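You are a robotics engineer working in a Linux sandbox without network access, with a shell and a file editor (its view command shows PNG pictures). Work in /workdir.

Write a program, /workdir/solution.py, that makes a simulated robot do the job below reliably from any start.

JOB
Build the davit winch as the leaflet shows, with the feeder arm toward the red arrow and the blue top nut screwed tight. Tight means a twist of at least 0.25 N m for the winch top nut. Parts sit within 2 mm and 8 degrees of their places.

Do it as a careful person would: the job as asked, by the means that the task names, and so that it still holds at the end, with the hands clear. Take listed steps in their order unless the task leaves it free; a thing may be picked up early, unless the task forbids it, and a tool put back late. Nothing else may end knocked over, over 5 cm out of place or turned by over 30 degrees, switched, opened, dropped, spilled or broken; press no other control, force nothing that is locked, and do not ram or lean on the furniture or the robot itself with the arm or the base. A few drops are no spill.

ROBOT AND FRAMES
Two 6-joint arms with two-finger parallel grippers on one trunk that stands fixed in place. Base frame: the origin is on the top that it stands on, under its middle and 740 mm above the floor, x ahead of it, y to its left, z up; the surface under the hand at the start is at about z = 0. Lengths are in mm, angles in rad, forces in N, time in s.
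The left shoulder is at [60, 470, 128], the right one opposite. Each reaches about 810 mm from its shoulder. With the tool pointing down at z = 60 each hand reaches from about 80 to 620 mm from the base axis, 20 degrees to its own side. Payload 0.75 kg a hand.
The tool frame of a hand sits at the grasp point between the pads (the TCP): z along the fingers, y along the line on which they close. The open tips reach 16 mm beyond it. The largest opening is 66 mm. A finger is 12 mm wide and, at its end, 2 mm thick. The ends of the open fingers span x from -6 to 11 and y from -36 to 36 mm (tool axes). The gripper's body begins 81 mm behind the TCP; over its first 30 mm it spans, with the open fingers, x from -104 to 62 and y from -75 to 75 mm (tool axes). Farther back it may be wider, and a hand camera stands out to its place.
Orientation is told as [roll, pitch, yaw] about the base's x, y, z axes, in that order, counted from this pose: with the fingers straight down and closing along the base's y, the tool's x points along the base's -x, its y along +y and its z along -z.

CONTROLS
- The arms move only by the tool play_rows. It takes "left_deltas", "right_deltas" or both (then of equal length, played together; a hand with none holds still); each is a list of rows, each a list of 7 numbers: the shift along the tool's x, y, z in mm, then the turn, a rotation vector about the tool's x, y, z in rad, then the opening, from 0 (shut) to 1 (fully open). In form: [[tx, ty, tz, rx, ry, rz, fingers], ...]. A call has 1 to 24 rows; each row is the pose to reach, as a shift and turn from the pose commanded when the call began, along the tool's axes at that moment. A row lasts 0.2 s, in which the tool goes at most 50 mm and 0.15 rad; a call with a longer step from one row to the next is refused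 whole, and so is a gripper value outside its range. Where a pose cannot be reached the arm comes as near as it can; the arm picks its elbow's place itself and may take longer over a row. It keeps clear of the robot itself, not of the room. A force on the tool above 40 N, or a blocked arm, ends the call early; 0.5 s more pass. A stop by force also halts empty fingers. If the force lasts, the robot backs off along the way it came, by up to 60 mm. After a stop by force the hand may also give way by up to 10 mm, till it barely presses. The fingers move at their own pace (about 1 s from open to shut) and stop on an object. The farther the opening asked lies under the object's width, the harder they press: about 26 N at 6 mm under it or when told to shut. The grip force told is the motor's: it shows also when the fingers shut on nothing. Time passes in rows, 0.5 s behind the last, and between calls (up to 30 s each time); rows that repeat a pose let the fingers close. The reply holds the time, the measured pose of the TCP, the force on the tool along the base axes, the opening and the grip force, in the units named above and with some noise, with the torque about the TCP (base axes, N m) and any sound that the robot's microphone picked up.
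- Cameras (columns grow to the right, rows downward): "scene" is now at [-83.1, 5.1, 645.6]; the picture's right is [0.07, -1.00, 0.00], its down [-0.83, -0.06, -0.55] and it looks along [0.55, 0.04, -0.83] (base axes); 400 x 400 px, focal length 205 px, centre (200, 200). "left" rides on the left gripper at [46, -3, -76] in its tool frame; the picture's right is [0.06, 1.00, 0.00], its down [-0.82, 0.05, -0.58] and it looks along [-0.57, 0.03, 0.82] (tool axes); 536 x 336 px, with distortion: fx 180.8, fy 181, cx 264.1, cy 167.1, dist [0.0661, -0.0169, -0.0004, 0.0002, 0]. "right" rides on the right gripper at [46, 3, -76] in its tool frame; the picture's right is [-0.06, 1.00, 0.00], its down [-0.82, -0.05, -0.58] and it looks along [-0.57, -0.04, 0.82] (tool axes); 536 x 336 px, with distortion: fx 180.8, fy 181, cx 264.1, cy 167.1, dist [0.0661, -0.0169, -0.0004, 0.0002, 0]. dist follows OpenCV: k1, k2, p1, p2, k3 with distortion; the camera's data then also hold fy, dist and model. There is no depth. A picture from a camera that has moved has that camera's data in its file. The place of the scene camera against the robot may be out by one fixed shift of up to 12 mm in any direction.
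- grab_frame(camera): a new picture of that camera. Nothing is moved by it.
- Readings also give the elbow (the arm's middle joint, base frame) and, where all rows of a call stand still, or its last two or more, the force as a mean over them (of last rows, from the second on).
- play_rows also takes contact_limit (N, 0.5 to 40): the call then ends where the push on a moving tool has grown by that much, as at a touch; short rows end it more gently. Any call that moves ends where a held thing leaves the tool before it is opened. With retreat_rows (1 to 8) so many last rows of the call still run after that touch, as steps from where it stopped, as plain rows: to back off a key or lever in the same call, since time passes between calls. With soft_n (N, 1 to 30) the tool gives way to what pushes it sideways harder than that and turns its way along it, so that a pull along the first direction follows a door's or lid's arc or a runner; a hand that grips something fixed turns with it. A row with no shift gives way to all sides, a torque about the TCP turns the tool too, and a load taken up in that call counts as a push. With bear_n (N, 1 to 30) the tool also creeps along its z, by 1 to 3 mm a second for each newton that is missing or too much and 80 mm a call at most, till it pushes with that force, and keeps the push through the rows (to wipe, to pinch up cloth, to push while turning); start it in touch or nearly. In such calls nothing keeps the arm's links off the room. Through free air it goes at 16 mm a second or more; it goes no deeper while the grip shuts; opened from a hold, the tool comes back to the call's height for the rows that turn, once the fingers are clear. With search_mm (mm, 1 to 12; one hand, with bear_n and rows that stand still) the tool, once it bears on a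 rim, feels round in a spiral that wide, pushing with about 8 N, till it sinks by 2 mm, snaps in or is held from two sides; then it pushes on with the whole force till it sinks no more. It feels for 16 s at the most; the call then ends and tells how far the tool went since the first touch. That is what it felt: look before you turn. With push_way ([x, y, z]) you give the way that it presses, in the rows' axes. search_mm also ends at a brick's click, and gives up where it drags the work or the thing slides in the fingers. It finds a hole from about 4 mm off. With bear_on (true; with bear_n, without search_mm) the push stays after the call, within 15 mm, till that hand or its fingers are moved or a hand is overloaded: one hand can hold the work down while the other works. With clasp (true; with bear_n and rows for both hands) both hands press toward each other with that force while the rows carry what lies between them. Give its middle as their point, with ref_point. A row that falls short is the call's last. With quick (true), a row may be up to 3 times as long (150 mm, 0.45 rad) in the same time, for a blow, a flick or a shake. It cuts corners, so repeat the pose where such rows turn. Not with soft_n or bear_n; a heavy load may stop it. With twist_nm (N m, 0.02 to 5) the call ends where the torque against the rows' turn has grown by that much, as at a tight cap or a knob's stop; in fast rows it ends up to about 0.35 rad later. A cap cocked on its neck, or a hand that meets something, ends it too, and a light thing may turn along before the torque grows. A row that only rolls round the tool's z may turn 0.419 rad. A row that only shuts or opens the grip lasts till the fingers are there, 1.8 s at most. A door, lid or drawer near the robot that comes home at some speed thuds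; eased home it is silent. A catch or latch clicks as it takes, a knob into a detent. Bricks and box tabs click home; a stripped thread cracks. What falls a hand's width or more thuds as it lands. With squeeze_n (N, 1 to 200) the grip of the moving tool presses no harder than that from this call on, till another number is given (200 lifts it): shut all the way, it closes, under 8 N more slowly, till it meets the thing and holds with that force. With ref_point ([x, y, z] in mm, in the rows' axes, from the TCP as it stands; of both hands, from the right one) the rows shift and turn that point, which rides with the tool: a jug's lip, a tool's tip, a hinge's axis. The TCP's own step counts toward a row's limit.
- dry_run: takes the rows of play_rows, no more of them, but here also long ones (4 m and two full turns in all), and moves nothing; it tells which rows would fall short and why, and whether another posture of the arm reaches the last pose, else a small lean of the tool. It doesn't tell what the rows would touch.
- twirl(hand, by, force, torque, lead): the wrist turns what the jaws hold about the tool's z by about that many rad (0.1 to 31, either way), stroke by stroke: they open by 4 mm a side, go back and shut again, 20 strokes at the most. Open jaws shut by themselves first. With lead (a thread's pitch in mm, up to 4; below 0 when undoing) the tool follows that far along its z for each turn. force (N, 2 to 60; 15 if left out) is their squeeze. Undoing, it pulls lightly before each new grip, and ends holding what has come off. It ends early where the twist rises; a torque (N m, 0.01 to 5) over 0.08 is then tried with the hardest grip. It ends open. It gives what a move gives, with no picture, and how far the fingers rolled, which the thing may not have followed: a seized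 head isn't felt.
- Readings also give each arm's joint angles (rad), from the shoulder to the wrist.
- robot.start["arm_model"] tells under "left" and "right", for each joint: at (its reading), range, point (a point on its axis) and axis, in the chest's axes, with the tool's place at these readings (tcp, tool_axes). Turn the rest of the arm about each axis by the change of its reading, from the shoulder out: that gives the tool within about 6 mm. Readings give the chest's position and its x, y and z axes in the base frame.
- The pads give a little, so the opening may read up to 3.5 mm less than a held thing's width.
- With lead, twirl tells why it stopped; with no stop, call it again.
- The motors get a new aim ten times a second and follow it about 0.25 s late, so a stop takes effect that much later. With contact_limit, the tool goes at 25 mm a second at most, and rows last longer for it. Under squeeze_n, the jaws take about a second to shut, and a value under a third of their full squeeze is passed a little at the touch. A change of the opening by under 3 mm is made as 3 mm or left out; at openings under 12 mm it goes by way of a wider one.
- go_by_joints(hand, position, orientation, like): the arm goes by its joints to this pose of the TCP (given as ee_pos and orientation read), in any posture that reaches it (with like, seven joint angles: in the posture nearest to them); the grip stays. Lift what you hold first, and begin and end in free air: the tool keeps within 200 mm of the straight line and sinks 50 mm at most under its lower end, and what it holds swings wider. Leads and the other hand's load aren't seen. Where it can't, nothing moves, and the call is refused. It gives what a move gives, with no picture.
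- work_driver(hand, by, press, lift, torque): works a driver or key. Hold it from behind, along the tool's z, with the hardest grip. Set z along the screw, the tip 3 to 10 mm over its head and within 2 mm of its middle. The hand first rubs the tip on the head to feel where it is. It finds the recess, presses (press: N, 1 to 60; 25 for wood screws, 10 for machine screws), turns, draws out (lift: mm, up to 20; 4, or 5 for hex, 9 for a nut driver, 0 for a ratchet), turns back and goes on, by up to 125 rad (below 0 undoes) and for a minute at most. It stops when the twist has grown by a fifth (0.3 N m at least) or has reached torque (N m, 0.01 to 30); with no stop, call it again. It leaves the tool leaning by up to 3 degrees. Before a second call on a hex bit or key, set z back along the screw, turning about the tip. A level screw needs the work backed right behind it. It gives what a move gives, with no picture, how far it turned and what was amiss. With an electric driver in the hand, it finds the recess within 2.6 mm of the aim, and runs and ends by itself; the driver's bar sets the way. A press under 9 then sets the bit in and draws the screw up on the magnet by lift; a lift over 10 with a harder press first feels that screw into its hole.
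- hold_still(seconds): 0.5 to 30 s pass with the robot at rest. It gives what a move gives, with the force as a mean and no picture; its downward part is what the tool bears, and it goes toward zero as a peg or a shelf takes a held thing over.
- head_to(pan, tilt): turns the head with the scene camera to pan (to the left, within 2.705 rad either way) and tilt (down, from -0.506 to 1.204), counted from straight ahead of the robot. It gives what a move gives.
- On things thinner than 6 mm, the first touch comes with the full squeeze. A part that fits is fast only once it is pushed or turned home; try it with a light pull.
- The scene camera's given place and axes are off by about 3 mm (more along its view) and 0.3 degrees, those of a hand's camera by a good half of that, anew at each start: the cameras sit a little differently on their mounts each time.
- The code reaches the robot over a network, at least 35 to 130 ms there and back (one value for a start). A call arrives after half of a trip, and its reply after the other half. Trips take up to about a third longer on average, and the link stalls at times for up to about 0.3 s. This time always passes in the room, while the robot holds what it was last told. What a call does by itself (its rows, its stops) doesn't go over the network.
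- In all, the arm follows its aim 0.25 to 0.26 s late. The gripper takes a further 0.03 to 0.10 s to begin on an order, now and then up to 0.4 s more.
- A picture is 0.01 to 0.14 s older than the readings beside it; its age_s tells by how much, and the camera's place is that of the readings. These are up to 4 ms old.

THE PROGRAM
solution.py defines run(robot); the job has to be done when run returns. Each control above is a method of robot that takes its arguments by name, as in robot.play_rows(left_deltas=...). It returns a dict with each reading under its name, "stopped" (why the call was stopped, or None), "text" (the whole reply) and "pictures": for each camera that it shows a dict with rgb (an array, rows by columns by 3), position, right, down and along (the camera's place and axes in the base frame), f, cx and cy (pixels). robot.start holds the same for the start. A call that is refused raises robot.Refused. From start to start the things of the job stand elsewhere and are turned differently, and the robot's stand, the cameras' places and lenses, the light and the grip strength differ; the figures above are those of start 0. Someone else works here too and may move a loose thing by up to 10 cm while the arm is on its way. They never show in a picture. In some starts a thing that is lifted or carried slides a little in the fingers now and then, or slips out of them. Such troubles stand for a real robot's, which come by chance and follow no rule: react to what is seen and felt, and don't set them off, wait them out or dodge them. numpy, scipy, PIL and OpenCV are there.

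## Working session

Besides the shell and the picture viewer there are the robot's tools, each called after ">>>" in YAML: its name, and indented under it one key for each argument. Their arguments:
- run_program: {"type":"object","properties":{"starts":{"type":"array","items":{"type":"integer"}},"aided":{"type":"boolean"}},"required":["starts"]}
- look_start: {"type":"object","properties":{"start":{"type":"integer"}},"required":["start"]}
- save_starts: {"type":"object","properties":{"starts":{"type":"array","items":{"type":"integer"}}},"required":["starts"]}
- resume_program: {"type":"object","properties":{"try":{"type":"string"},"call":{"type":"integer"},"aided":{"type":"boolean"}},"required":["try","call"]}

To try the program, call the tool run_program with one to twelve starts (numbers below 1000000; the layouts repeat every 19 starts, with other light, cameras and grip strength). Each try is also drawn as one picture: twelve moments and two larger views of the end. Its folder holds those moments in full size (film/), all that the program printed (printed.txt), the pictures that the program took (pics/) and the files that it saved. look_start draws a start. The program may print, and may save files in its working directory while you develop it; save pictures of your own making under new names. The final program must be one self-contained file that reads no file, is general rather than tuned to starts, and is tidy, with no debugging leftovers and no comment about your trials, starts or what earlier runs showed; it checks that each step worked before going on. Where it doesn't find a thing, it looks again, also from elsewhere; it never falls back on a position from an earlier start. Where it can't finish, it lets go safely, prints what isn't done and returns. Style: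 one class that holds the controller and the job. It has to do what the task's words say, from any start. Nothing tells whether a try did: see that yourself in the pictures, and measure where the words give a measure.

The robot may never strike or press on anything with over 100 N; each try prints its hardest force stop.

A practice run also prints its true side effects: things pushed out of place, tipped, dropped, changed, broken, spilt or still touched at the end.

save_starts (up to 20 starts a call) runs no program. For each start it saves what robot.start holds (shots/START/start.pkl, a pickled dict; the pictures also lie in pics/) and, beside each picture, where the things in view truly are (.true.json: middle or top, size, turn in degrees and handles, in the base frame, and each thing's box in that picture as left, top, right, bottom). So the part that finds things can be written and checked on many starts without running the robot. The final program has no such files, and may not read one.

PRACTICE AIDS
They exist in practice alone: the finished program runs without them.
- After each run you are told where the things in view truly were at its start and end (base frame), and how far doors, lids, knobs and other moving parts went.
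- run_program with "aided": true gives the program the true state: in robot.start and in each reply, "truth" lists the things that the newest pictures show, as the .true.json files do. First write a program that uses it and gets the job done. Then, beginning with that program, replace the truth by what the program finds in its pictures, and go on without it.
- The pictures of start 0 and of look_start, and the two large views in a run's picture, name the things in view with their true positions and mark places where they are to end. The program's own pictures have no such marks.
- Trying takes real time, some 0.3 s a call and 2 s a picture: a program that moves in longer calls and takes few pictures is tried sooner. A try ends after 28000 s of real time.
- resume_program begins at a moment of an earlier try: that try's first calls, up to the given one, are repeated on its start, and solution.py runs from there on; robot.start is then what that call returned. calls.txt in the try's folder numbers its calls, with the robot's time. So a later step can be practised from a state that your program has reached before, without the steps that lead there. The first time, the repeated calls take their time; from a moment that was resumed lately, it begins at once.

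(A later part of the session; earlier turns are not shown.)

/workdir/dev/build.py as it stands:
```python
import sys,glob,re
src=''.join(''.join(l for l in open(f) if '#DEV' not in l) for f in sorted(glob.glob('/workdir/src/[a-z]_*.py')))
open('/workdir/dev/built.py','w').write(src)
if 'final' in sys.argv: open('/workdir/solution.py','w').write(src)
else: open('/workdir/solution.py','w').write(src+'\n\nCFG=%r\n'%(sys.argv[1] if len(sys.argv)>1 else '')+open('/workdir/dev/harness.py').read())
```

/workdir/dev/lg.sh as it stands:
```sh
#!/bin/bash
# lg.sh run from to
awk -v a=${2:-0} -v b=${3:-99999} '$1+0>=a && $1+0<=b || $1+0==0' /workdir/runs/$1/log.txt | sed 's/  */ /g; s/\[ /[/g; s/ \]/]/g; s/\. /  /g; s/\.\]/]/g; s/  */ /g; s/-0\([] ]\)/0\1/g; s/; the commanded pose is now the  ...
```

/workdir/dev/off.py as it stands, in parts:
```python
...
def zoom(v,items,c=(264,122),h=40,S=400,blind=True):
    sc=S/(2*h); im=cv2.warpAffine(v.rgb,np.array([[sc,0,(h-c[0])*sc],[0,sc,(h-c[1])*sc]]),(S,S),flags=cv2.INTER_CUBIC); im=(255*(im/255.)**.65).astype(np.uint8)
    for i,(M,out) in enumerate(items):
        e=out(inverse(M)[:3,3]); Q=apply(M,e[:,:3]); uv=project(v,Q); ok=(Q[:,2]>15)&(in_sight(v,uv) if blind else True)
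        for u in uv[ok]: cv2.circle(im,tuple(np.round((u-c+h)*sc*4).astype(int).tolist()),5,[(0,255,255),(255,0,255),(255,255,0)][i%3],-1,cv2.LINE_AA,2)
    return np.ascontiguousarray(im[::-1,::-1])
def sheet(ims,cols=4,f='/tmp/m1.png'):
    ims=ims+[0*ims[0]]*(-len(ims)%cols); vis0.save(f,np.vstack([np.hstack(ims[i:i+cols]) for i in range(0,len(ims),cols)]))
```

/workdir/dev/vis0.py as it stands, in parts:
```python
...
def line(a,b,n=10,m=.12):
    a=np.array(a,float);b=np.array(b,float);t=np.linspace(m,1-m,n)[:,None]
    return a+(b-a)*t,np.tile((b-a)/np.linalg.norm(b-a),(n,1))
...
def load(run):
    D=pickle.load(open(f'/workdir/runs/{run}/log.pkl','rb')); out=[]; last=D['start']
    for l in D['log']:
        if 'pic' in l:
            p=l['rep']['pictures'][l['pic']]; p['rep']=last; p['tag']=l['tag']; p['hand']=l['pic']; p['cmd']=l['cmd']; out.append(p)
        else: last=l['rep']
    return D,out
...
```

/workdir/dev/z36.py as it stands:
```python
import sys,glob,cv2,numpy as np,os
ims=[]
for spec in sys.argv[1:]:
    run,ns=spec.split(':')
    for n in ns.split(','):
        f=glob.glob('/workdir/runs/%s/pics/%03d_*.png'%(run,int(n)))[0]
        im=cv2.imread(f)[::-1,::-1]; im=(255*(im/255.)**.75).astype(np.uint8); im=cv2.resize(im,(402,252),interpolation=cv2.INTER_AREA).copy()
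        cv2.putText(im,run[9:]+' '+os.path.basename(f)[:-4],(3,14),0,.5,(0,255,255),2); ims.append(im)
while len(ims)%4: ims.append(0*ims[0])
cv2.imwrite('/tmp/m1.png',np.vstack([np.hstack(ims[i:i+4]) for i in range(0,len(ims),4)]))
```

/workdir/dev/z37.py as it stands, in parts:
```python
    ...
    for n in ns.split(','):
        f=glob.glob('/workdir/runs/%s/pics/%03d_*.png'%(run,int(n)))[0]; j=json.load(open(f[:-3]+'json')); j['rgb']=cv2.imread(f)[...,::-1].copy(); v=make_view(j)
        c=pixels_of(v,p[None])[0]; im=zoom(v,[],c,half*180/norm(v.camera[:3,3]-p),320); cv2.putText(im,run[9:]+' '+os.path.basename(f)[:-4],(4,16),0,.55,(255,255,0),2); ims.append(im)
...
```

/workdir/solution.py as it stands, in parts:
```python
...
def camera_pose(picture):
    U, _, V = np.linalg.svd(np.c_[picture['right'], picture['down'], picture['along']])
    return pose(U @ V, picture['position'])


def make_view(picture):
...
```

>>> run_program:
  starts: [152,160]

```text
start 152: the program ran to its end; ended at 298 s after 206 calls; force stops 0; side effects: wn gear0 is still touched; wn gear0 does not stay where it was left; picture: runs/045_start152/film.png
truly, at the start (base frame, mm): gear axle middle [339.0, -120.0, 25.0], turned 45.0 degrees; large winch gear middle [297.0, -163.0, 14.0], turned 45.0 degrees; small winch gear middle [251.0, -209.0, 14.0], turned 45.0 degrees; gear axle middle [297.0, -78.0, 25.0], turned 45.0 degrees; large winch gear middle [255.0, -120.0, 14.0], turned 45.0 degrees; thrust ring middle [233.0, -28.0, 13.0], turned 45.0 degrees; roller bearing middle [177.0, -85.0, 17.0], turned 45.0 degrees; bearing spacer middle [124.0, -138.0, 14.0], turned 45.0 degrees; roller bearing middle [124.0, -32.0, 17.0], turned 45.0 degrees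; winch drum middle [453.0, 240.0, 49.0], turned 45.0 degrees; black tailing jaw middle [544.0, 106.0, 16.0], turned 45.0 degrees; grey tailing jaw middle [619.0, 180.0, 16.0], turned 45.0 degrees; line feeder arm middle [590.0, 300.0, 30.0], turned 45.0 degrees; winch spindle middle [182.0, 30.0, 58.0], turned 45.0 degrees; winch top nut middle [679.0, 240.0, 16.0], turned 45.0 degrees; winch leaflet middle [197.0, 266.0, 133.0], turned 43.0 degrees
truly, at the end (base frame, mm): gear axle middle [332.0, 49.0, 53.0], turned 38.0 degrees; large winch gear middle [330.0, 48.0, 98.0], turned -45.0 degrees; small winch gear middle [251.0, -209.0, 14.0], turned 45.0 degrees; winch pawl middle [382.0, 49.0, 47.0], turned -135.0 degrees; gear axle middle [382.0, 100.0, 53.0], turned 23.0 degrees; large winch gear middle [383.0, 100.0, 51.0], turned 0.0 degrees; winch pawl middle [332.0, 100.0, 47.0], turned 45.0 degrees; thrust ring middle [233.0, -28.0, 13.0], turned 45.0 degrees; roller bearing middle [177.0, -85.0, 17.0], turned 45.0 degrees; bearing spacer middle [124.0, -138.0, 14.0], turned 45.0 degrees; roller bearing middle [124.0, -32.0, 17.0], turned 45.0 degrees; winch drum middle [453.0, 240.0, 49.0], turned 45.0 degrees; black tailing jaw middle [544.0, 106.0, 16.0], turned 45.0 degrees; grey tailing jaw middle [619.0, 180.0, 16.0], turned 45.0 degrees; line feeder arm middle [590.0, 300.0, 30.0], turned 45.0 degrees; winch spindle middle [182.0, 30.0, 58.0], turned 45.0 degrees
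206 298.4 FAIL RuntimeError('call budget')
206 298.4 END wall 704

start 160: the program ran to its end; ended at 307 s after 206 calls; force stops 0; side effects: none; picture: runs/045_start160/film.png
truly, at the start (base frame, mm): gear axle middle [339.0, -120.0, 25.0], turned 45.0 degrees; large winch gear middle [297.0, -163.0, 14.0], turned 45.0 degrees; gear axle middle [297.0, -78.0, 25.0], turned 45.0 degrees; large winch gear middle [255.0, -120.0, 14.0], turned 45.0 degrees; thrust ring middle [233.0, -28.0, 13.0], turned 45.0 degrees; roller bearing middle [177.0, -85.0, 17.0], turned 45.0 degrees; bearing spacer middle [124.0, -138.0, 14.0], turned 45.0 degrees; roller bearing middle [124.0, -32.0, 17.0], turned 45.0 degrees; winch drum middle [453.0, 240.0, 49.0], turned 45.0 degrees; black tailing jaw middle [544.0, 106.0, 16.0], turned 45.0 degrees; grey tailing jaw middle [619.0, 180.0, 16.0], turned 45.0 degrees; line feeder arm middle [590.0, 300.0, 30.0], turned 45.0 degrees; winch spindle middle [182.0, 30.0, 58.0], turned 45.0 degrees; winch top nut middle [679.0, 240.0, 16.0], turned 45.0 degrees; winch pedestal middle [357.0, 74.0, 85.0], turned 45.0 degrees; winch leaflet middle [156.0, 245.0, 133.0], turned 44.0 degrees
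truly, at the end (base frame, mm): large winch gear middle [297.0, -163.0, 14.0], turned 45.0 degrees; small winch gear middle [251.0, -209.0, 14.0], turned 45.0 degrees; winch pawl middle [382.0, 48.0, 47.0], turned -133.0 degrees; gear axle middle [383.0, 99.0, 53.0], turned 43.0 degrees; large winch gear middle [383.0, 99.0, 51.0], turned -22.0 degrees; small winch gear middle [209.0, -166.0, 14.0], turned 45.0 degrees; winch pawl middle [332.0, 100.0, 47.0], turned 46.0 degrees; thrust ring middle [233.0, -28.0, 13.0], turned 45.0 degrees; roller bearing middle [177.0, -85.0, 17.0], turned 45.0 degrees; bearing spacer middle [124.0, -138.0, 14.0], turned 45.0 degrees; roller bearing middle [124.0, -32.0, 17.0], turned 45.0 degrees; winch drum middle [453.0, 240.0, 49.0], turned 45.0 degrees; black tailing jaw middle [544.0, 106.0, 16.0], turned 45.0 degrees; grey tailing jaw middle [619.0, 180.0, 16.0], turned 45.0 degrees; line feeder arm middle [590.0, 300.0, 30.0], turned 45.0 degrees; winch spindle middle [182.0, 30.0, 58.0], turned 45.0 degrees
pawl: it is not where it was
206 307.1 FAIL RuntimeError('call budget')
206 307.1 END wall 705
```

```bash
cd /workdir/dev; python3 build.py final; cmp ../solution.py final_040.py && echo restored; cat > z38.py <<'E'
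from off import *
import json,os
ims=[]
for spec in sys.argv[1:]:
    run,ns=spec.split(':')
    for n in ns.split(','):
        f=glob.glob('/workdir/runs/%s/pics/%03d_*.png'%(run,int(n)))[0]; j=json.load(open(f[:-3]+'json')); j['rgb']=cv2.imread(f)[...,::-1].copy(); v=make_view(j)
        im=zoom(v,[],(264,128),45,320); 
        for y in range(0,320,40): cv2.line(im,(0,y),(8,y),(0,255,255),1)
        cv2.putText(im,run[9:]+' '+os.path.basename(f)[:-4]+' z%.1f'%j['position'][2],(4,16),0,.55,(255,255,0),2); ims.append(im)
sheet(ims,5)
E
python3 z38.py 044_start152:167,171,173,175,177,179,181,184 044_start160:172,176,178,184,186,189,192,194,197,203,207,209
```

```text
restored
```

View /tmp/m1.png

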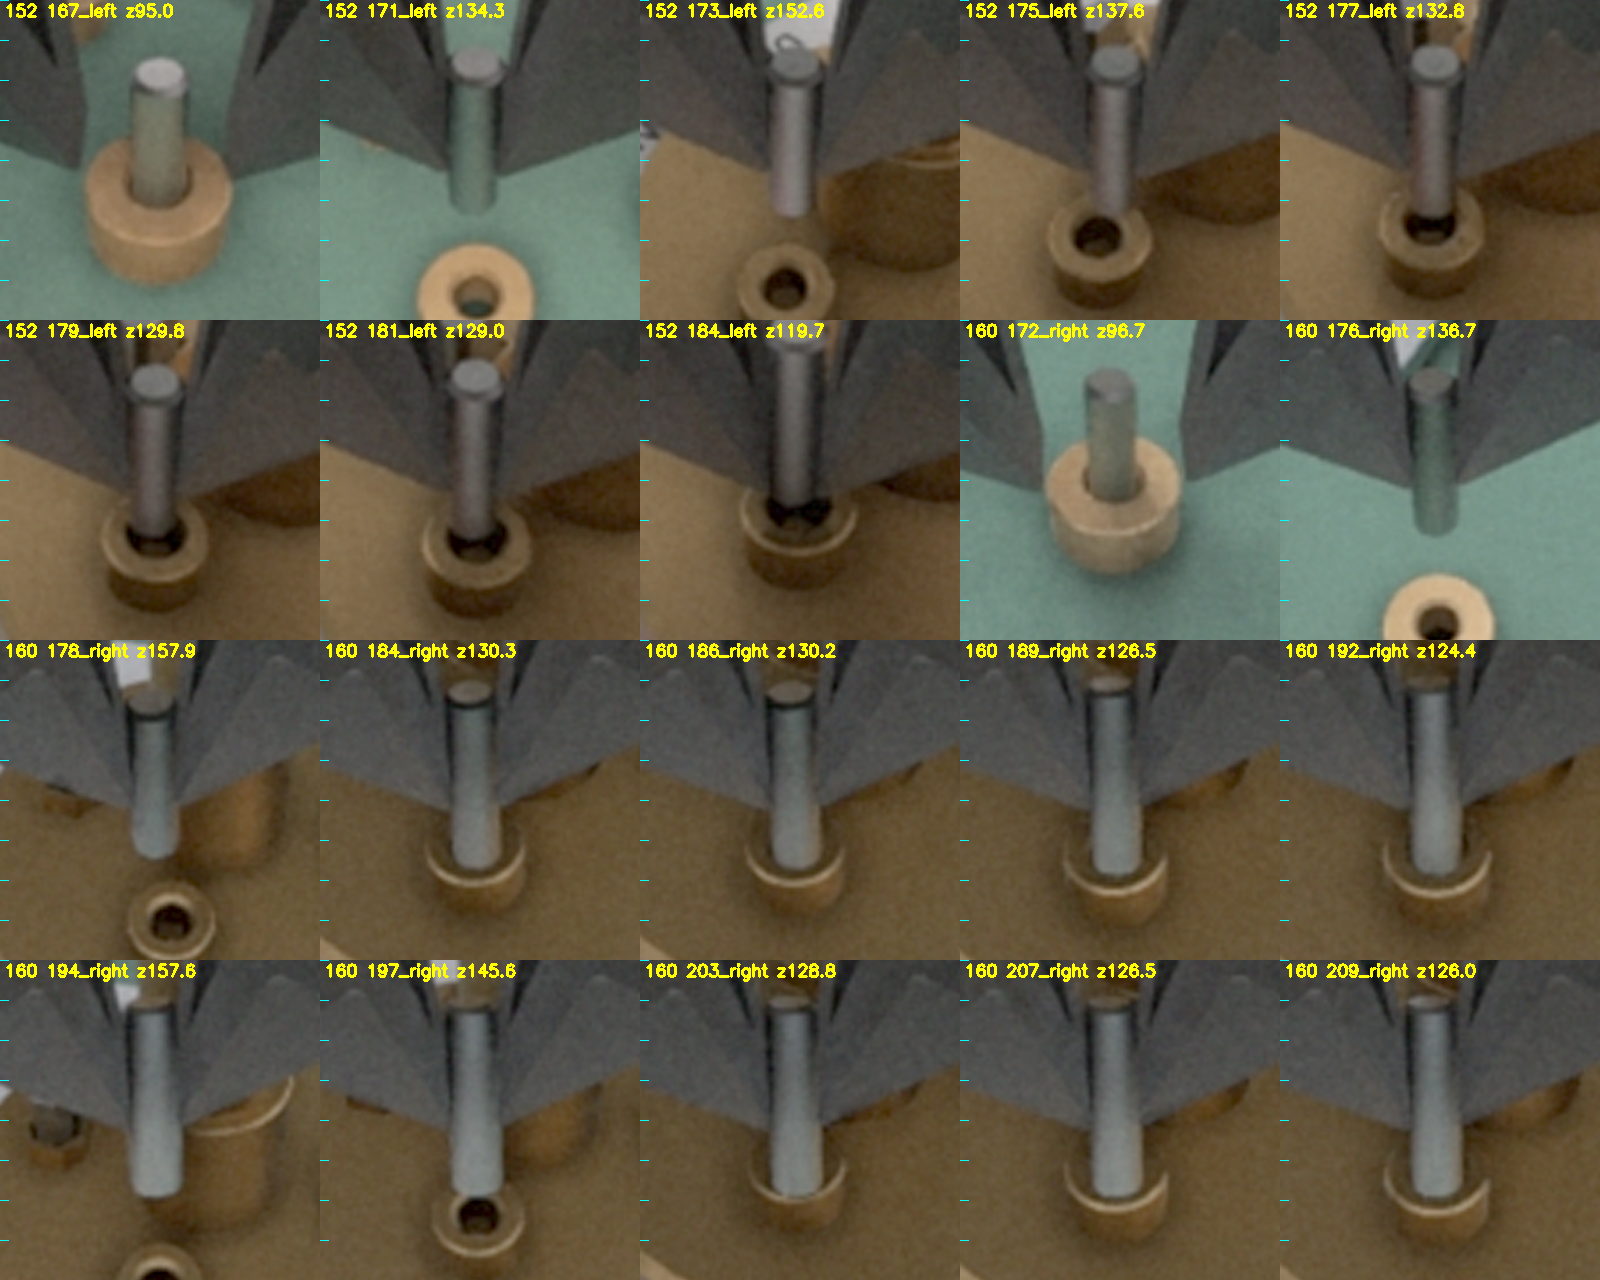

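```bash
cd /workdir/dev; for r in 045_start152 045_start160; do echo == $r; ./lg.sh $r 0 205 | awk '/PLAN axle/{p=1} /PLAN large/{p=0} p' | cut -c1-170; done
```

```text
== 045_start152
 108 167 PLAN axle left cost 0.9 link 27 tilt 20.0 yaw -70.0 -94.6 from [301 -70] to [385 108 36] 2.2s
 109 174 travel right [390 -480 300] miss [0.1 2.2 -1.4]
 110 178 travel left [300 -69 97] miss [-1.1 -0.6 1]
 111 178 part 0.71/60 odd 0.5 at [301.5 -69.8] -0.0 moved [0.8 0.3] arm [-0.1 0 0] | ped none 1.00
 112 180 straight z 65.4 miss [-0.6 0.3 -0.3] [0.1 0.1 0] F [1.3, -2.6, 5.0]
 112 180 nudge z 53.6 miss [-0.6 0.3 -0.3] [0.1 0.1 0]
 113 180 part 0.76/64 odd 0.7 at [301.6 -69.9] -0.0 moved [0.1 0] arm [0 0 0.3] | ped none 1.00
 114 182 nudge z 32.6 miss [-0.4 1.2 -0.4] [0.2 0 0.1]
 115 182 part 0.71/59 odd 0.7 at [301.6 -69.9] -0.0 moved [0.1 0] arm [-0.1 0 0.2] | ped none 1.00
 116 183 nudge z 28.6 miss [-1.6 1.1 -1.6] [0.3 0.3 0.1]
 117 183 part 0.79/63 odd 0.5 at [301.6 -69.9] -0.0 moved [0 0] arm [-0.1 0.1 -0.1] | ped none 0.80
 118 185 gap 0 -> 6.6 25.4
 119 187 straight z 80.4 miss [1.7 -0.4 1.3] [-0.1 -0.2 0.1] F [4.8, -9.7, -4.1]
 120 187 watch ['0.82/14', '0.89/16', '0.94/17'] dgrip [0 0 0] [0 0 0] off [0 -197.5 15.3] [-0.3 -0.4 24.8] | ped none 1.00
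 121 191 travel left [386 110 100] miss [-0.1 2.8 -0.1]
 122 191 watch ['0.65/11', '0.71/12'] dgrip [0 0 0] [0 0 0] off [-1 1.9 32.3] [0.1 0.3 0] | ped 0.94/141 odd 1.2 d [-0.3 0.1 -0.8]
 124 192 watch ['0.56/10', '0.71/12'] dgrip [0 0 0] [0 0 0] off [-0.4 2 18.2] [0.1 0.2 0.3] | ped 0.98/119 odd 1.2 d [-0.2 -0.2 -0.4]
 124 192 lower 55.2 -> 54.7 [-0.4 2] [0.1 0.2 0.3] F [2 -1 4]
 126 194 watch ['0.59/10', '0.82/14'] dgrip [-0.2 0 -0.3] [0 0.1 0] off [-0.8 -1 14.7] [-0.3 0.4 0.1] | ped 0.98/120 odd 0.7 d [0 -0.1 0]
 126 194 lower 50.7 -> 51.2 [-0.8 -1] [-0.3 0.4 0.1] F [-1 2 3]
 128 195 watch ['0.82/14', '0.83/15'] dgrip [0 0 0] [0 0 0] off [0.2 0.7 9.6] [0.3 0.4 -0.3] | ped 0.96/104 odd 1.0 d [-0.1 0 -0.3]
 128 195 lower 47.2 -> 46.1 [0.2 0.7] [0.3 0.4 -0.3] F [-2 2 4]
 130 197 watch ['0.80/8'] dgrip [0 0 0] [0 0 0] off [0.6 -1.2 5.6] [-0.1 -0.1 -0.1] | ped 0.99/107 odd 0.5 d [0 -0.1 0]
 130 197 lower 40.2 -> 42.1 [0.6 -1.2] [-0.1 -0.1 -0.1] F [3 -1 8]
 132 199 watch ['0.75/6'] dgrip [0 0 0] [0 0 0] off [-0.1 -1.2 -1.9] [0.2 0.1 -0.3] | ped 0.96/88 odd 0.9 d [0 0 -0.3]
 132 199 lower 34.5 -> 34.6 [-0.1 -1.2] [0.2 0.1 -0.3] F [1 -1 7]
 134 202 gap 14.3 -> 14.8 0.1
 135 203 straight z 89.0 miss [-1 1 -0.3] [-0.2 -0.2 -0.2] F [0.3, -0.7, -7.3]
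 136 203 SEEN axle 0.71/17 [-0.1 0 -0.3] ped 0.94/137 odd 0.6 d [-0.2 0.2 -0.1]
 136 203 SNAP 03
 136 203 PLAN axle right cost 0.9 link 258 tilt 20.0 yaw 70.0 65.4 from [344 -112] to [334 57 36] 0.9s
 137 209 travel left [390 480 300] miss [0.3 0.6 -0.1]
 138 213 travel right [343 -113 97] miss [-1.2 1.6 0.7]
 139 213 part 0.89/75 odd 0.8 at [343.4 -112.3] 0.0 moved [-0.3 0.1] arm [0 0 0] | ped 0.90/91 odd 1.1 d [-0.5 -0.2 -0.6]
 140 214 straight z 65.4 miss [-0.8 1.4 0.8] [0.3 0.1 0] F [1.4, 1.8, 3.7]
 140 214 nudge z 53.6 miss [-0.8 1.5 0.8] [0.3 0.1 0]
 141 214 part 0.80/67 odd 1.0 at [343.5 -112.3] 0.0 moved [0.1 0] arm [0 0 0.1] | ped 0.83/68 odd 0.9 d [-0.3 0 -0.2]
 142 216 nudge z 32.6 miss [1.1 0.6 1.7] [-0.1 -0.2 0.2]
 143 216 part 0.88/74 odd 0.9 at [343.5 -112.3] 0.0 moved [0 0] arm [0 0 0.1] | ped 0.81/64 odd 0.9 d [-0.2 -0.1 -0.3]
 144 218 nudge z 28.6 miss [0.4 0.9 0.4] [0.1 -0.2 0]
 145 218 part 0.85/67 odd 0.9 at [343.5 -112.3] 0.0 moved [0 0] arm [-0.1 0 0] | ped 0.79/62 odd 0.5 d [0 -0.1 -0.2]
 146 220 gap 0 -> 6.6 24.9
 147 222 straight z 83.3 miss [1.1 0.2 1.1] [0 0.1 -0.1] F [0.8, 0.1, -7.1]
 148 222 watch ['0.90/19', '0.90/19', '0.86/18'] dgrip [0 0 0] [0 0 0] off [23.3 -167.2 16.7] [0 0 4.5] | ped none 0.93
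 149 225 travel right [334 56 102] miss [-1.8 -0.3 -0.7]
 150 225 watch ['0.81/17', '0.67/14'] dgrip [0 0 0] [0 0 0] off [-2.4 -0.2 33] [0.1 0.1 0.2] | ped 0.80/121 odd 0.1 d [0 0 0]
 152 226 watch ['0.76/16', '0.81/17'] dgrip [0 0 0] [0 0 0] off [1 2.1 21.5] [0 -0.2 -0.2] | ped 0.91/117 odd 0.7 d [0 0 -0.3]
 152 226 lower 55.2 -> 58.0 [1 2.1] [0 -0.2 -0.2] F [-1 -1 3]
 154 228 watch ['0.71/15', '0.81/17'] dgrip [0 0 0] [0 0 0] off [0.2 -0.1 10.9] [-0.4 -0.1 -0.2] | ped 0.90/95 odd 0.9 d [-0.2 0.2 0.1]
 154 228 lower 50.7 -> 47.4 [0.2 -0.1] [-0.4 -0.1 -0.2] F [2 3 4]
 156 230 watch ['0.77/10'] dgrip [0 0 0] [0 0 0] off [-0.1 0.2 4.4] [0 -0.2 -0.3] | ped 0.88/90 odd 0.5 d [0 -0.1 -0.1]
 156 230 lower 40.2 -> 40.9 [-0.1 0.2] [0 -0.2 -0.3] F [2 1 4]
 158 231 watch ['0.86/6'] dgrip [0 0 0] [0 0 0] off [-0.3 -0.1 -0.3] [-0.1 0.1 0] | ped 0.92/88 odd 0.9 d [-0.2 0 -0.2]
 158 231 lower 34.5 -> 36.2 [-0.3 -0.1] [-0.1 0.1 0] F [-6 -10 6]
 160 234 gap 14.1 -> 14.5 0.0
 161 236 straight z 92.5 miss [-0.4 0.6 -1] [0 0 -0.1] F [1.3, 2.5, -5.3]
 162 236 SEEN axle 0.88/21 [0 0.1 -0.2] ped 0.90/114 odd 1.4 d [0.4 -0.4 0.2]
 162 236 SNAP 04
== 045_start160
 117 184 PLAN axle left cost 1.2 link 28 tilt 28.0 yaw -70.0 -74.6 from [300 -72] to [384 107 36] 2.1s
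 118 191 travel right [390 -480 300] miss [0 -0.5 -1.3]
 119 196 travel left [299 -69 98] miss [-1.3 -1 0]
 120 196 part 0.73/61 odd 0.7 at [300.2 -71.2] -0.0 moved [0 0.6] arm [-0.1 0.1 0.2] | ped none 1.00
 121 198 straight z 65.6 miss [-1 1.2 1.2] [0.1 -0.1 -0.3] F [1.2, -0.9, 3.4]
 121 198 nudge z 54.0 miss [-1 1.2 1.2] [0.1 -0.1 -0.3]
 122 198 part 0.80/67 odd 0.9 at [300.4 -71.3] -0.0 moved [0.2 -0.1] arm [-0.2 0.1 0] | ped none 1.00
 123 200 nudge z 33.0 miss [0.1 0.9 1] [0.3 -0.2 0]
 124 200 part 0.74/62 odd 1.0 at [300.5 -71.2] -0.0 moved [0.1 0.1] arm [-0.3 0.1 -0.4] | ped none 0.50
 125 202 nudge z 29.0 miss [-0.4 0.1 -1] [0.2 0.2 0.1]
 126 202 part 0.78/62 odd 0.5 at [300.4 -71.2] -0.0 moved [-0.1 0] arm [0 0.1 0] | ped none 0.90
 127 203 gap 0 -> 6.4 33.3
 128 205 straight z 82.4 miss [0.2 0.6 -2.2] [-0.1 0 0.2] F [1.6, -1.9, -6.4]
 129 205 watch ['0.70/14', '0.86/18', '0.95/21'] dgrip [0.4 0 0.1] [0 0.1 0] off [-69 -183.9 13.3] [-0.4 0 5] | ped none 1.00
 130 209 travel left [383 109 100] miss [-0.2 1.6 -0.3]
 131 209 watch ['0.86/18', '1.00/21'] dgrip [0 0 0] [0 0 0] off [-0.7 1.2 32.5] [-0.1 -0.2 -0.3] | ped 0.84/138 odd 1.8 d [-0.3 -0.8 -0.5]
 133 211 watch ['0.76/16', '0.81/17'] dgrip [0 0 0] [0 0 0] off [0.8 -0.7 17.4] [0.3 0.5 -0.2] | ped 0.88/125 odd 1.3 d [0.1 0.1 -0.5]
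 133 211 lower 55.2 -> 53.9 [0.8 -0.7] [0.3 0.5 -0.2] F [-4 3 1]
 135 212 watch ['0.71/15', '1.00/22'] dgrip [0.5 0 -0.1] [0 0.2 0] off [-0.4 1.2 12.8] [1 0.9 -0.6] | ped 0.88/112 odd 0.3 d [0 0 0.1]
 135 212 lower 50.7 -> 49.3 [-0.4 1.2] [1 0.9 -0.6] F [-4 5 0]
 137 214 watch ['0.95/21', '1.00/22'] dgrip [0 0 0] [0 0 0] off [0 0.4 11.1] [0.5 0.6 -0.3] | ped 0.91/110 odd 0.8 d [0 -0.1 0]
 137 214 lower 47.2 -> 47.6 [0 0.4] [0.5 0.6 -0.3] F [1 0 4]
 139 216 watch ['0.86/12'] dgrip [0 0 0] [0 0 0] off [0.2 -0.9 4.6] [-0.1 0.1 0] | ped 0.87/88 odd 0.7 d [-0.1 0 -0.2]
 139 216 lower 40.2 -> 41.1 [0.2 -0.9] [-0.1 0.1 0] F [1 -1 4]
 141 217 watch ['0.57/4'] dgrip [0 0 0] [0 0 0] off [0.3 -1.2 -1.1] [-0.1 0.2 0] | ped 0.94/85 odd 0.5 d [0 0.1 0.1]
 141 217 lower 34.5 -> 35.4 [0.3 -1.2] [-0.1 0.2 0] F [0 1 10]
 143 220 gap 14.2 -> 14.7 0.0
 144 221 straight z 91.4 miss [0.8 1.3 -2.4] [0.2 -0.3 0.2] F [1.9, -1.2, -7.6]
 145 221 SEEN axle 0.71/17 [0 0 -0.5] ped 0.88/120 odd 0.7 d [0.1 0.1 -0.2]
 145 221 SNAP 03
 145 221 PLAN axle right cost 0.9 link 259 tilt 20.0 yaw 70.0 65.4 from [343 -114] to [333 55 36] 1.0s
 146 226 travel left [390 480 300] miss [0.4 -1.8 -0.8]
 147 230 travel right [342 -115 97] miss [0.5 0.4 1.5]
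 148 230 part 0.77/65 odd 0.7 at [342.6 -114.1] -0.0 moved [0 0.2] arm [0 0 0] | ped 0.86/93 odd 0.8 d [-0.4 0 -0.3]
 149 232 straight z 65.4 miss [0.3 0.7 0.5] [-0.2 0 -0.2] F [1.8, 1.8, 4.0]
 149 232 nudge z 53.6 miss [0.3 0.6 0.5] [-0.2 0 -0.2]
 150 232 part 0.81/68 odd 0.8 at [342.5 -114.1] -0.0 moved [0 0] arm [0 0 0.1] | ped 0.82/70 odd 0.6 d [0 -0.2 -0.3]
 151 234 nudge z 32.6 miss [0.1 -0.4 1] [-0.3 -0.2 -0.1]
 152 234 part 0.88/74 odd 0.9 at [342.5 -114.1] -0.0 moved [0 -0.1] arm [0 0 0.1] | ped 0.89/71 odd 0.5 d [-0.1 0 -0.1]
 153 235 nudge z 28.6 miss [-0.4 -1.3 0.7] [-0.3 -0.1 -0.2]
 154 235 part 0.85/70 odd 0.9 at [342.6 -114.1] -0.0 moved [0.1 0] arm [-0.1 0 0] | ped 0.82/64 odd 0.7 d [-0.1 0 -0.2]
 155 237 gap 0 -> 6.4 33.1
 156 239 straight z 83.0 miss [0.8 -0.7 -0.7] [-0.2 -0.1 -0.3] F [-0.4, 0.1, -6.2]
 157 239 watch ['0.88/15', '0.88/15', '0.94/17'] dgrip [0 0 0] [0 0 0] off [23.4 -168.2 14] [-0.1 0.1 4.2] | ped none 0.85
 158 242 travel right [332 53 102] miss [-0.5 0.3 1.3]
 159 242 watch ['0.71/12', '0.82/14'] dgrip [0 0 0] [0 0 0] off [-0.7 0.7 34.1] [0.1 0.2 -0.2] | ped 0.94/145 odd 1.3 d [-0.2 0.4 -0.6]
 161 244 watch ['0.71/12', '0.65/11'] dgrip [0 0 0] [0 0 0] off [-0.9 -0.1 18.4] [-0.1 0.2 0] | ped 0.93/112 odd 0.6 d [0 0 0.1]
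 161 244 lower 55.2 -> 54.9 [-0.9 -0.1] [-0.1 0.2 0] F [2 4 4]
 163 245 watch ['0.71/12', '0.71/12'] dgrip [0 0 0] [0 0 0] off [-0.4 -0.4 13] [-0.2 0.1 0] | ped 0.90/100 odd 0.4 d [0 0 0]
 163 245 lower 50.7 -> 49.5 [-0.4 -0.4] [-0.2 0.1 0] F [2 3 4]
 165 247 watch ['0.76/13', '0.76/13'] dgrip [0 0 0] [0 0 0] off [0 0.3 10.7] [-0.1 0.1 0] | ped 0.94/101 odd 0.8 d [-0.1 0.1 0]
 165 247 lower 47.2 -> 47.2 [0 0.3] [-0.1 0.1 0] F [-2 -4 3]
 167 248 watch ['0.78/7'] dgrip [0 0 0] [0 0 0] off [0.5 1 6.7] [-0.1 0 0] | ped 0.89/96 odd 0.5 d [0 0 0]
 167 248 lower 40.2 -> 43.2 [0.5 1] [-0.1 0 0] F [-5 -8 4]
 169 250 watch ['0.44/4'] dgrip [0 0 0] [0 0 0] off [1.2 3.3 6] [0.9 -0.4 -0.1] | ped 0.88/95 odd 1.0 d [-0.1 0.1 -0.3]
 169 250 lower 34.5 -> 42.5 [1.2 3.3] [0.9 -0.4 -0.1] F [3 7 15]
 171 252 watch ['0.00/0', '0.00/0'] dgrip [0 0 0] [0 0 0] off [0.1 0.8 -1.7] [0.1 -0.1 -0.2] | ped 0.90/85 odd 1.0 d [0 -0.1 0.2]
 171 252 lower 31.5 -> 34.8 [0.1 0.8] [0.1 -0.1 -0.2] F [2 3 8]
 173 254 gap 14.2 -> 14.7 0.0
 174 256 straight z 92.0 miss [-0.5 0.4 -0.2] [0 0 0.1] F [1.9, 2.4, -6.0]
 175 256 SEEN axle 0.83/20 [0.1 -0.1 -0.2] ped 0.84/107 odd 0.4 d [0.1 -0.1 0.1]
 175 256 SNAP 04
```

```bash
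cd /workdir/dev; python3 z36.py 044_start152:188,190,192,195,199,201,204,206,208,210,213,218 044_start160:214,216,218,220,224,227,229,231,233,236,239,241
```

```text
(no output)
```

View /tmp/m1.png

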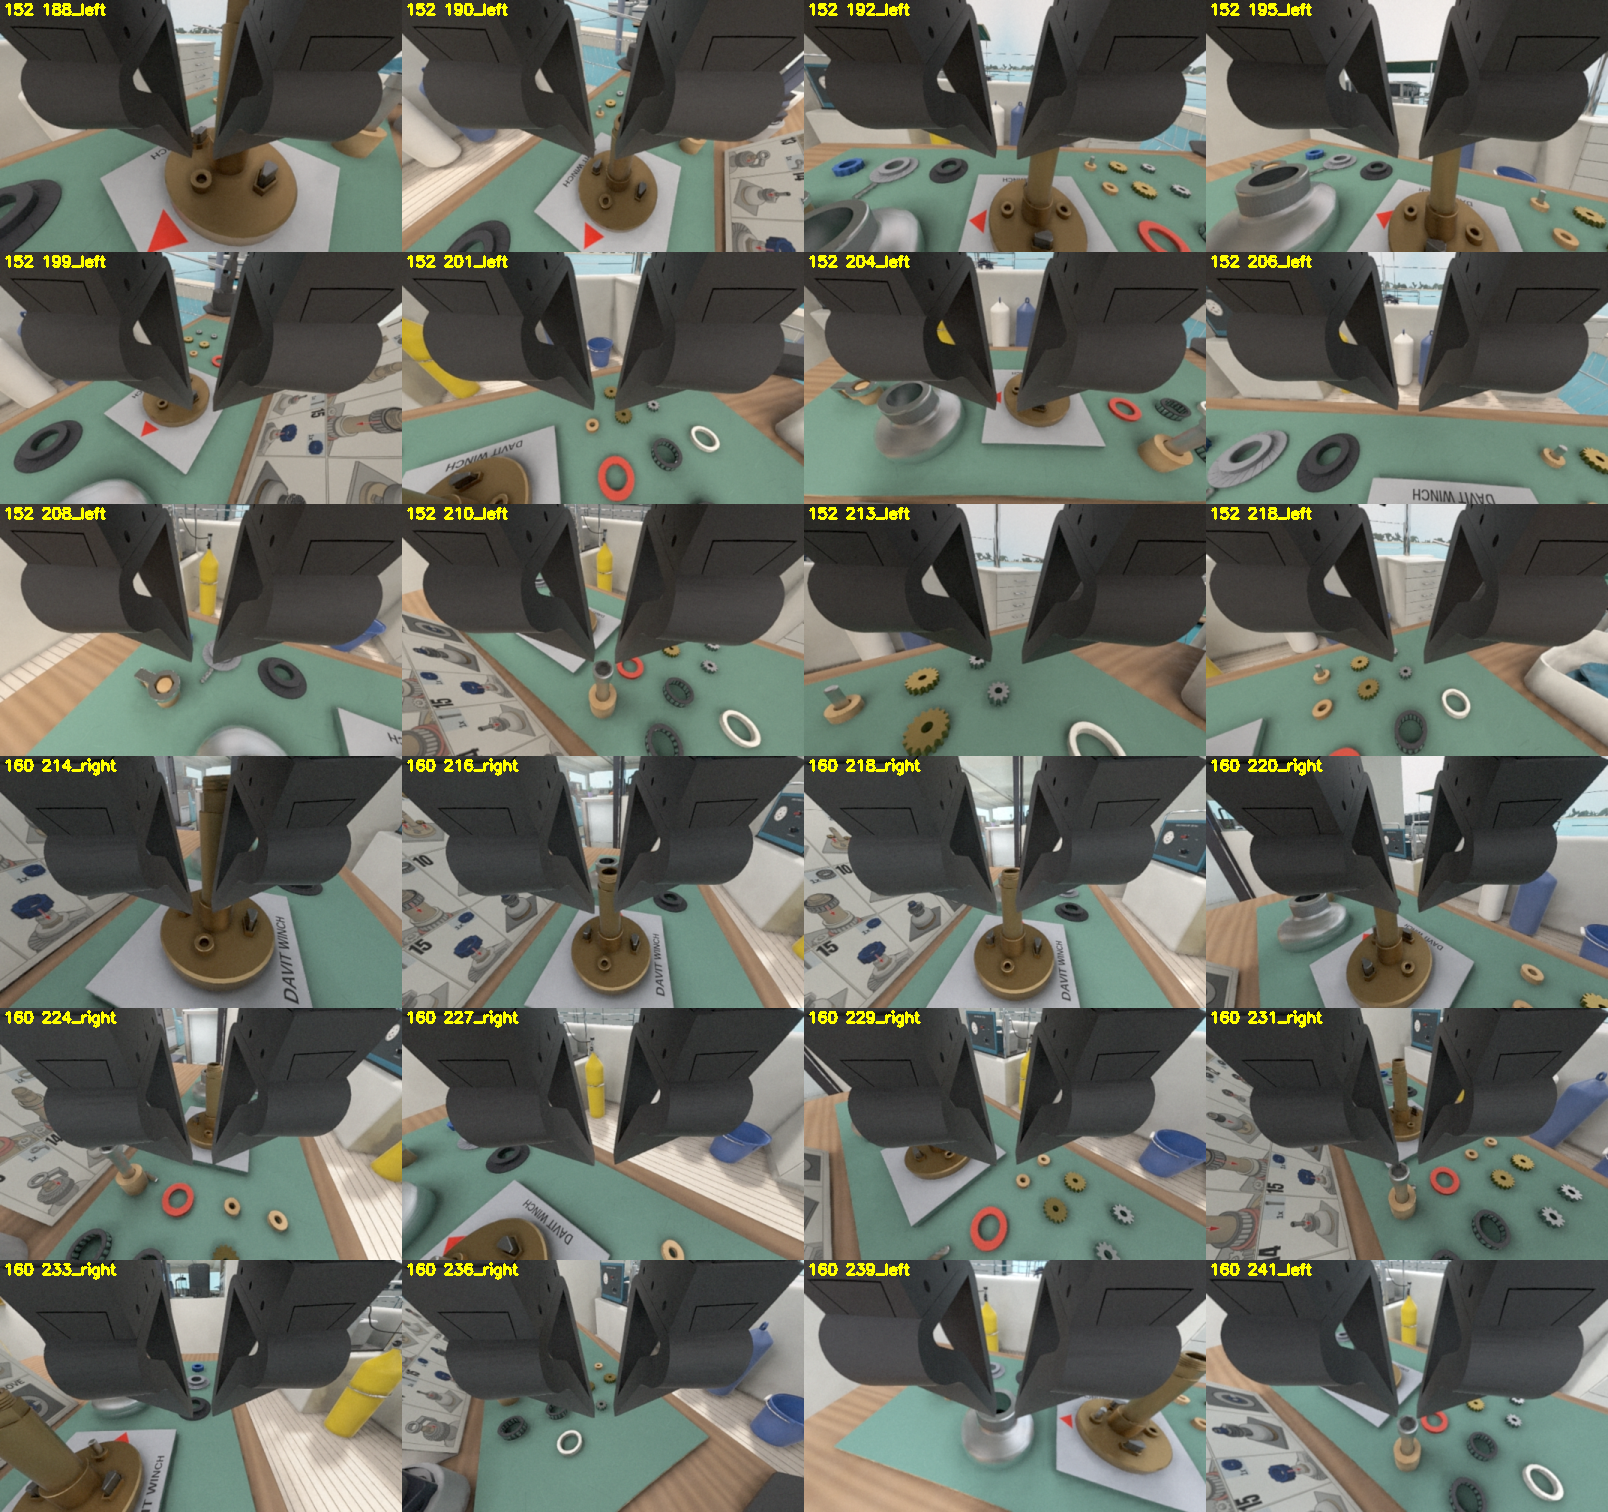

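>>> save_starts:
  starts: [152,160]

```text
shots/152: start.pkl, pics/000_scene.true.json, pics/000_right.true.json, pics/000_left.true.json
shots/160: start.pkl, pics/000_scene.true.json, pics/000_right.true.json, pics/000_left.true.json
```

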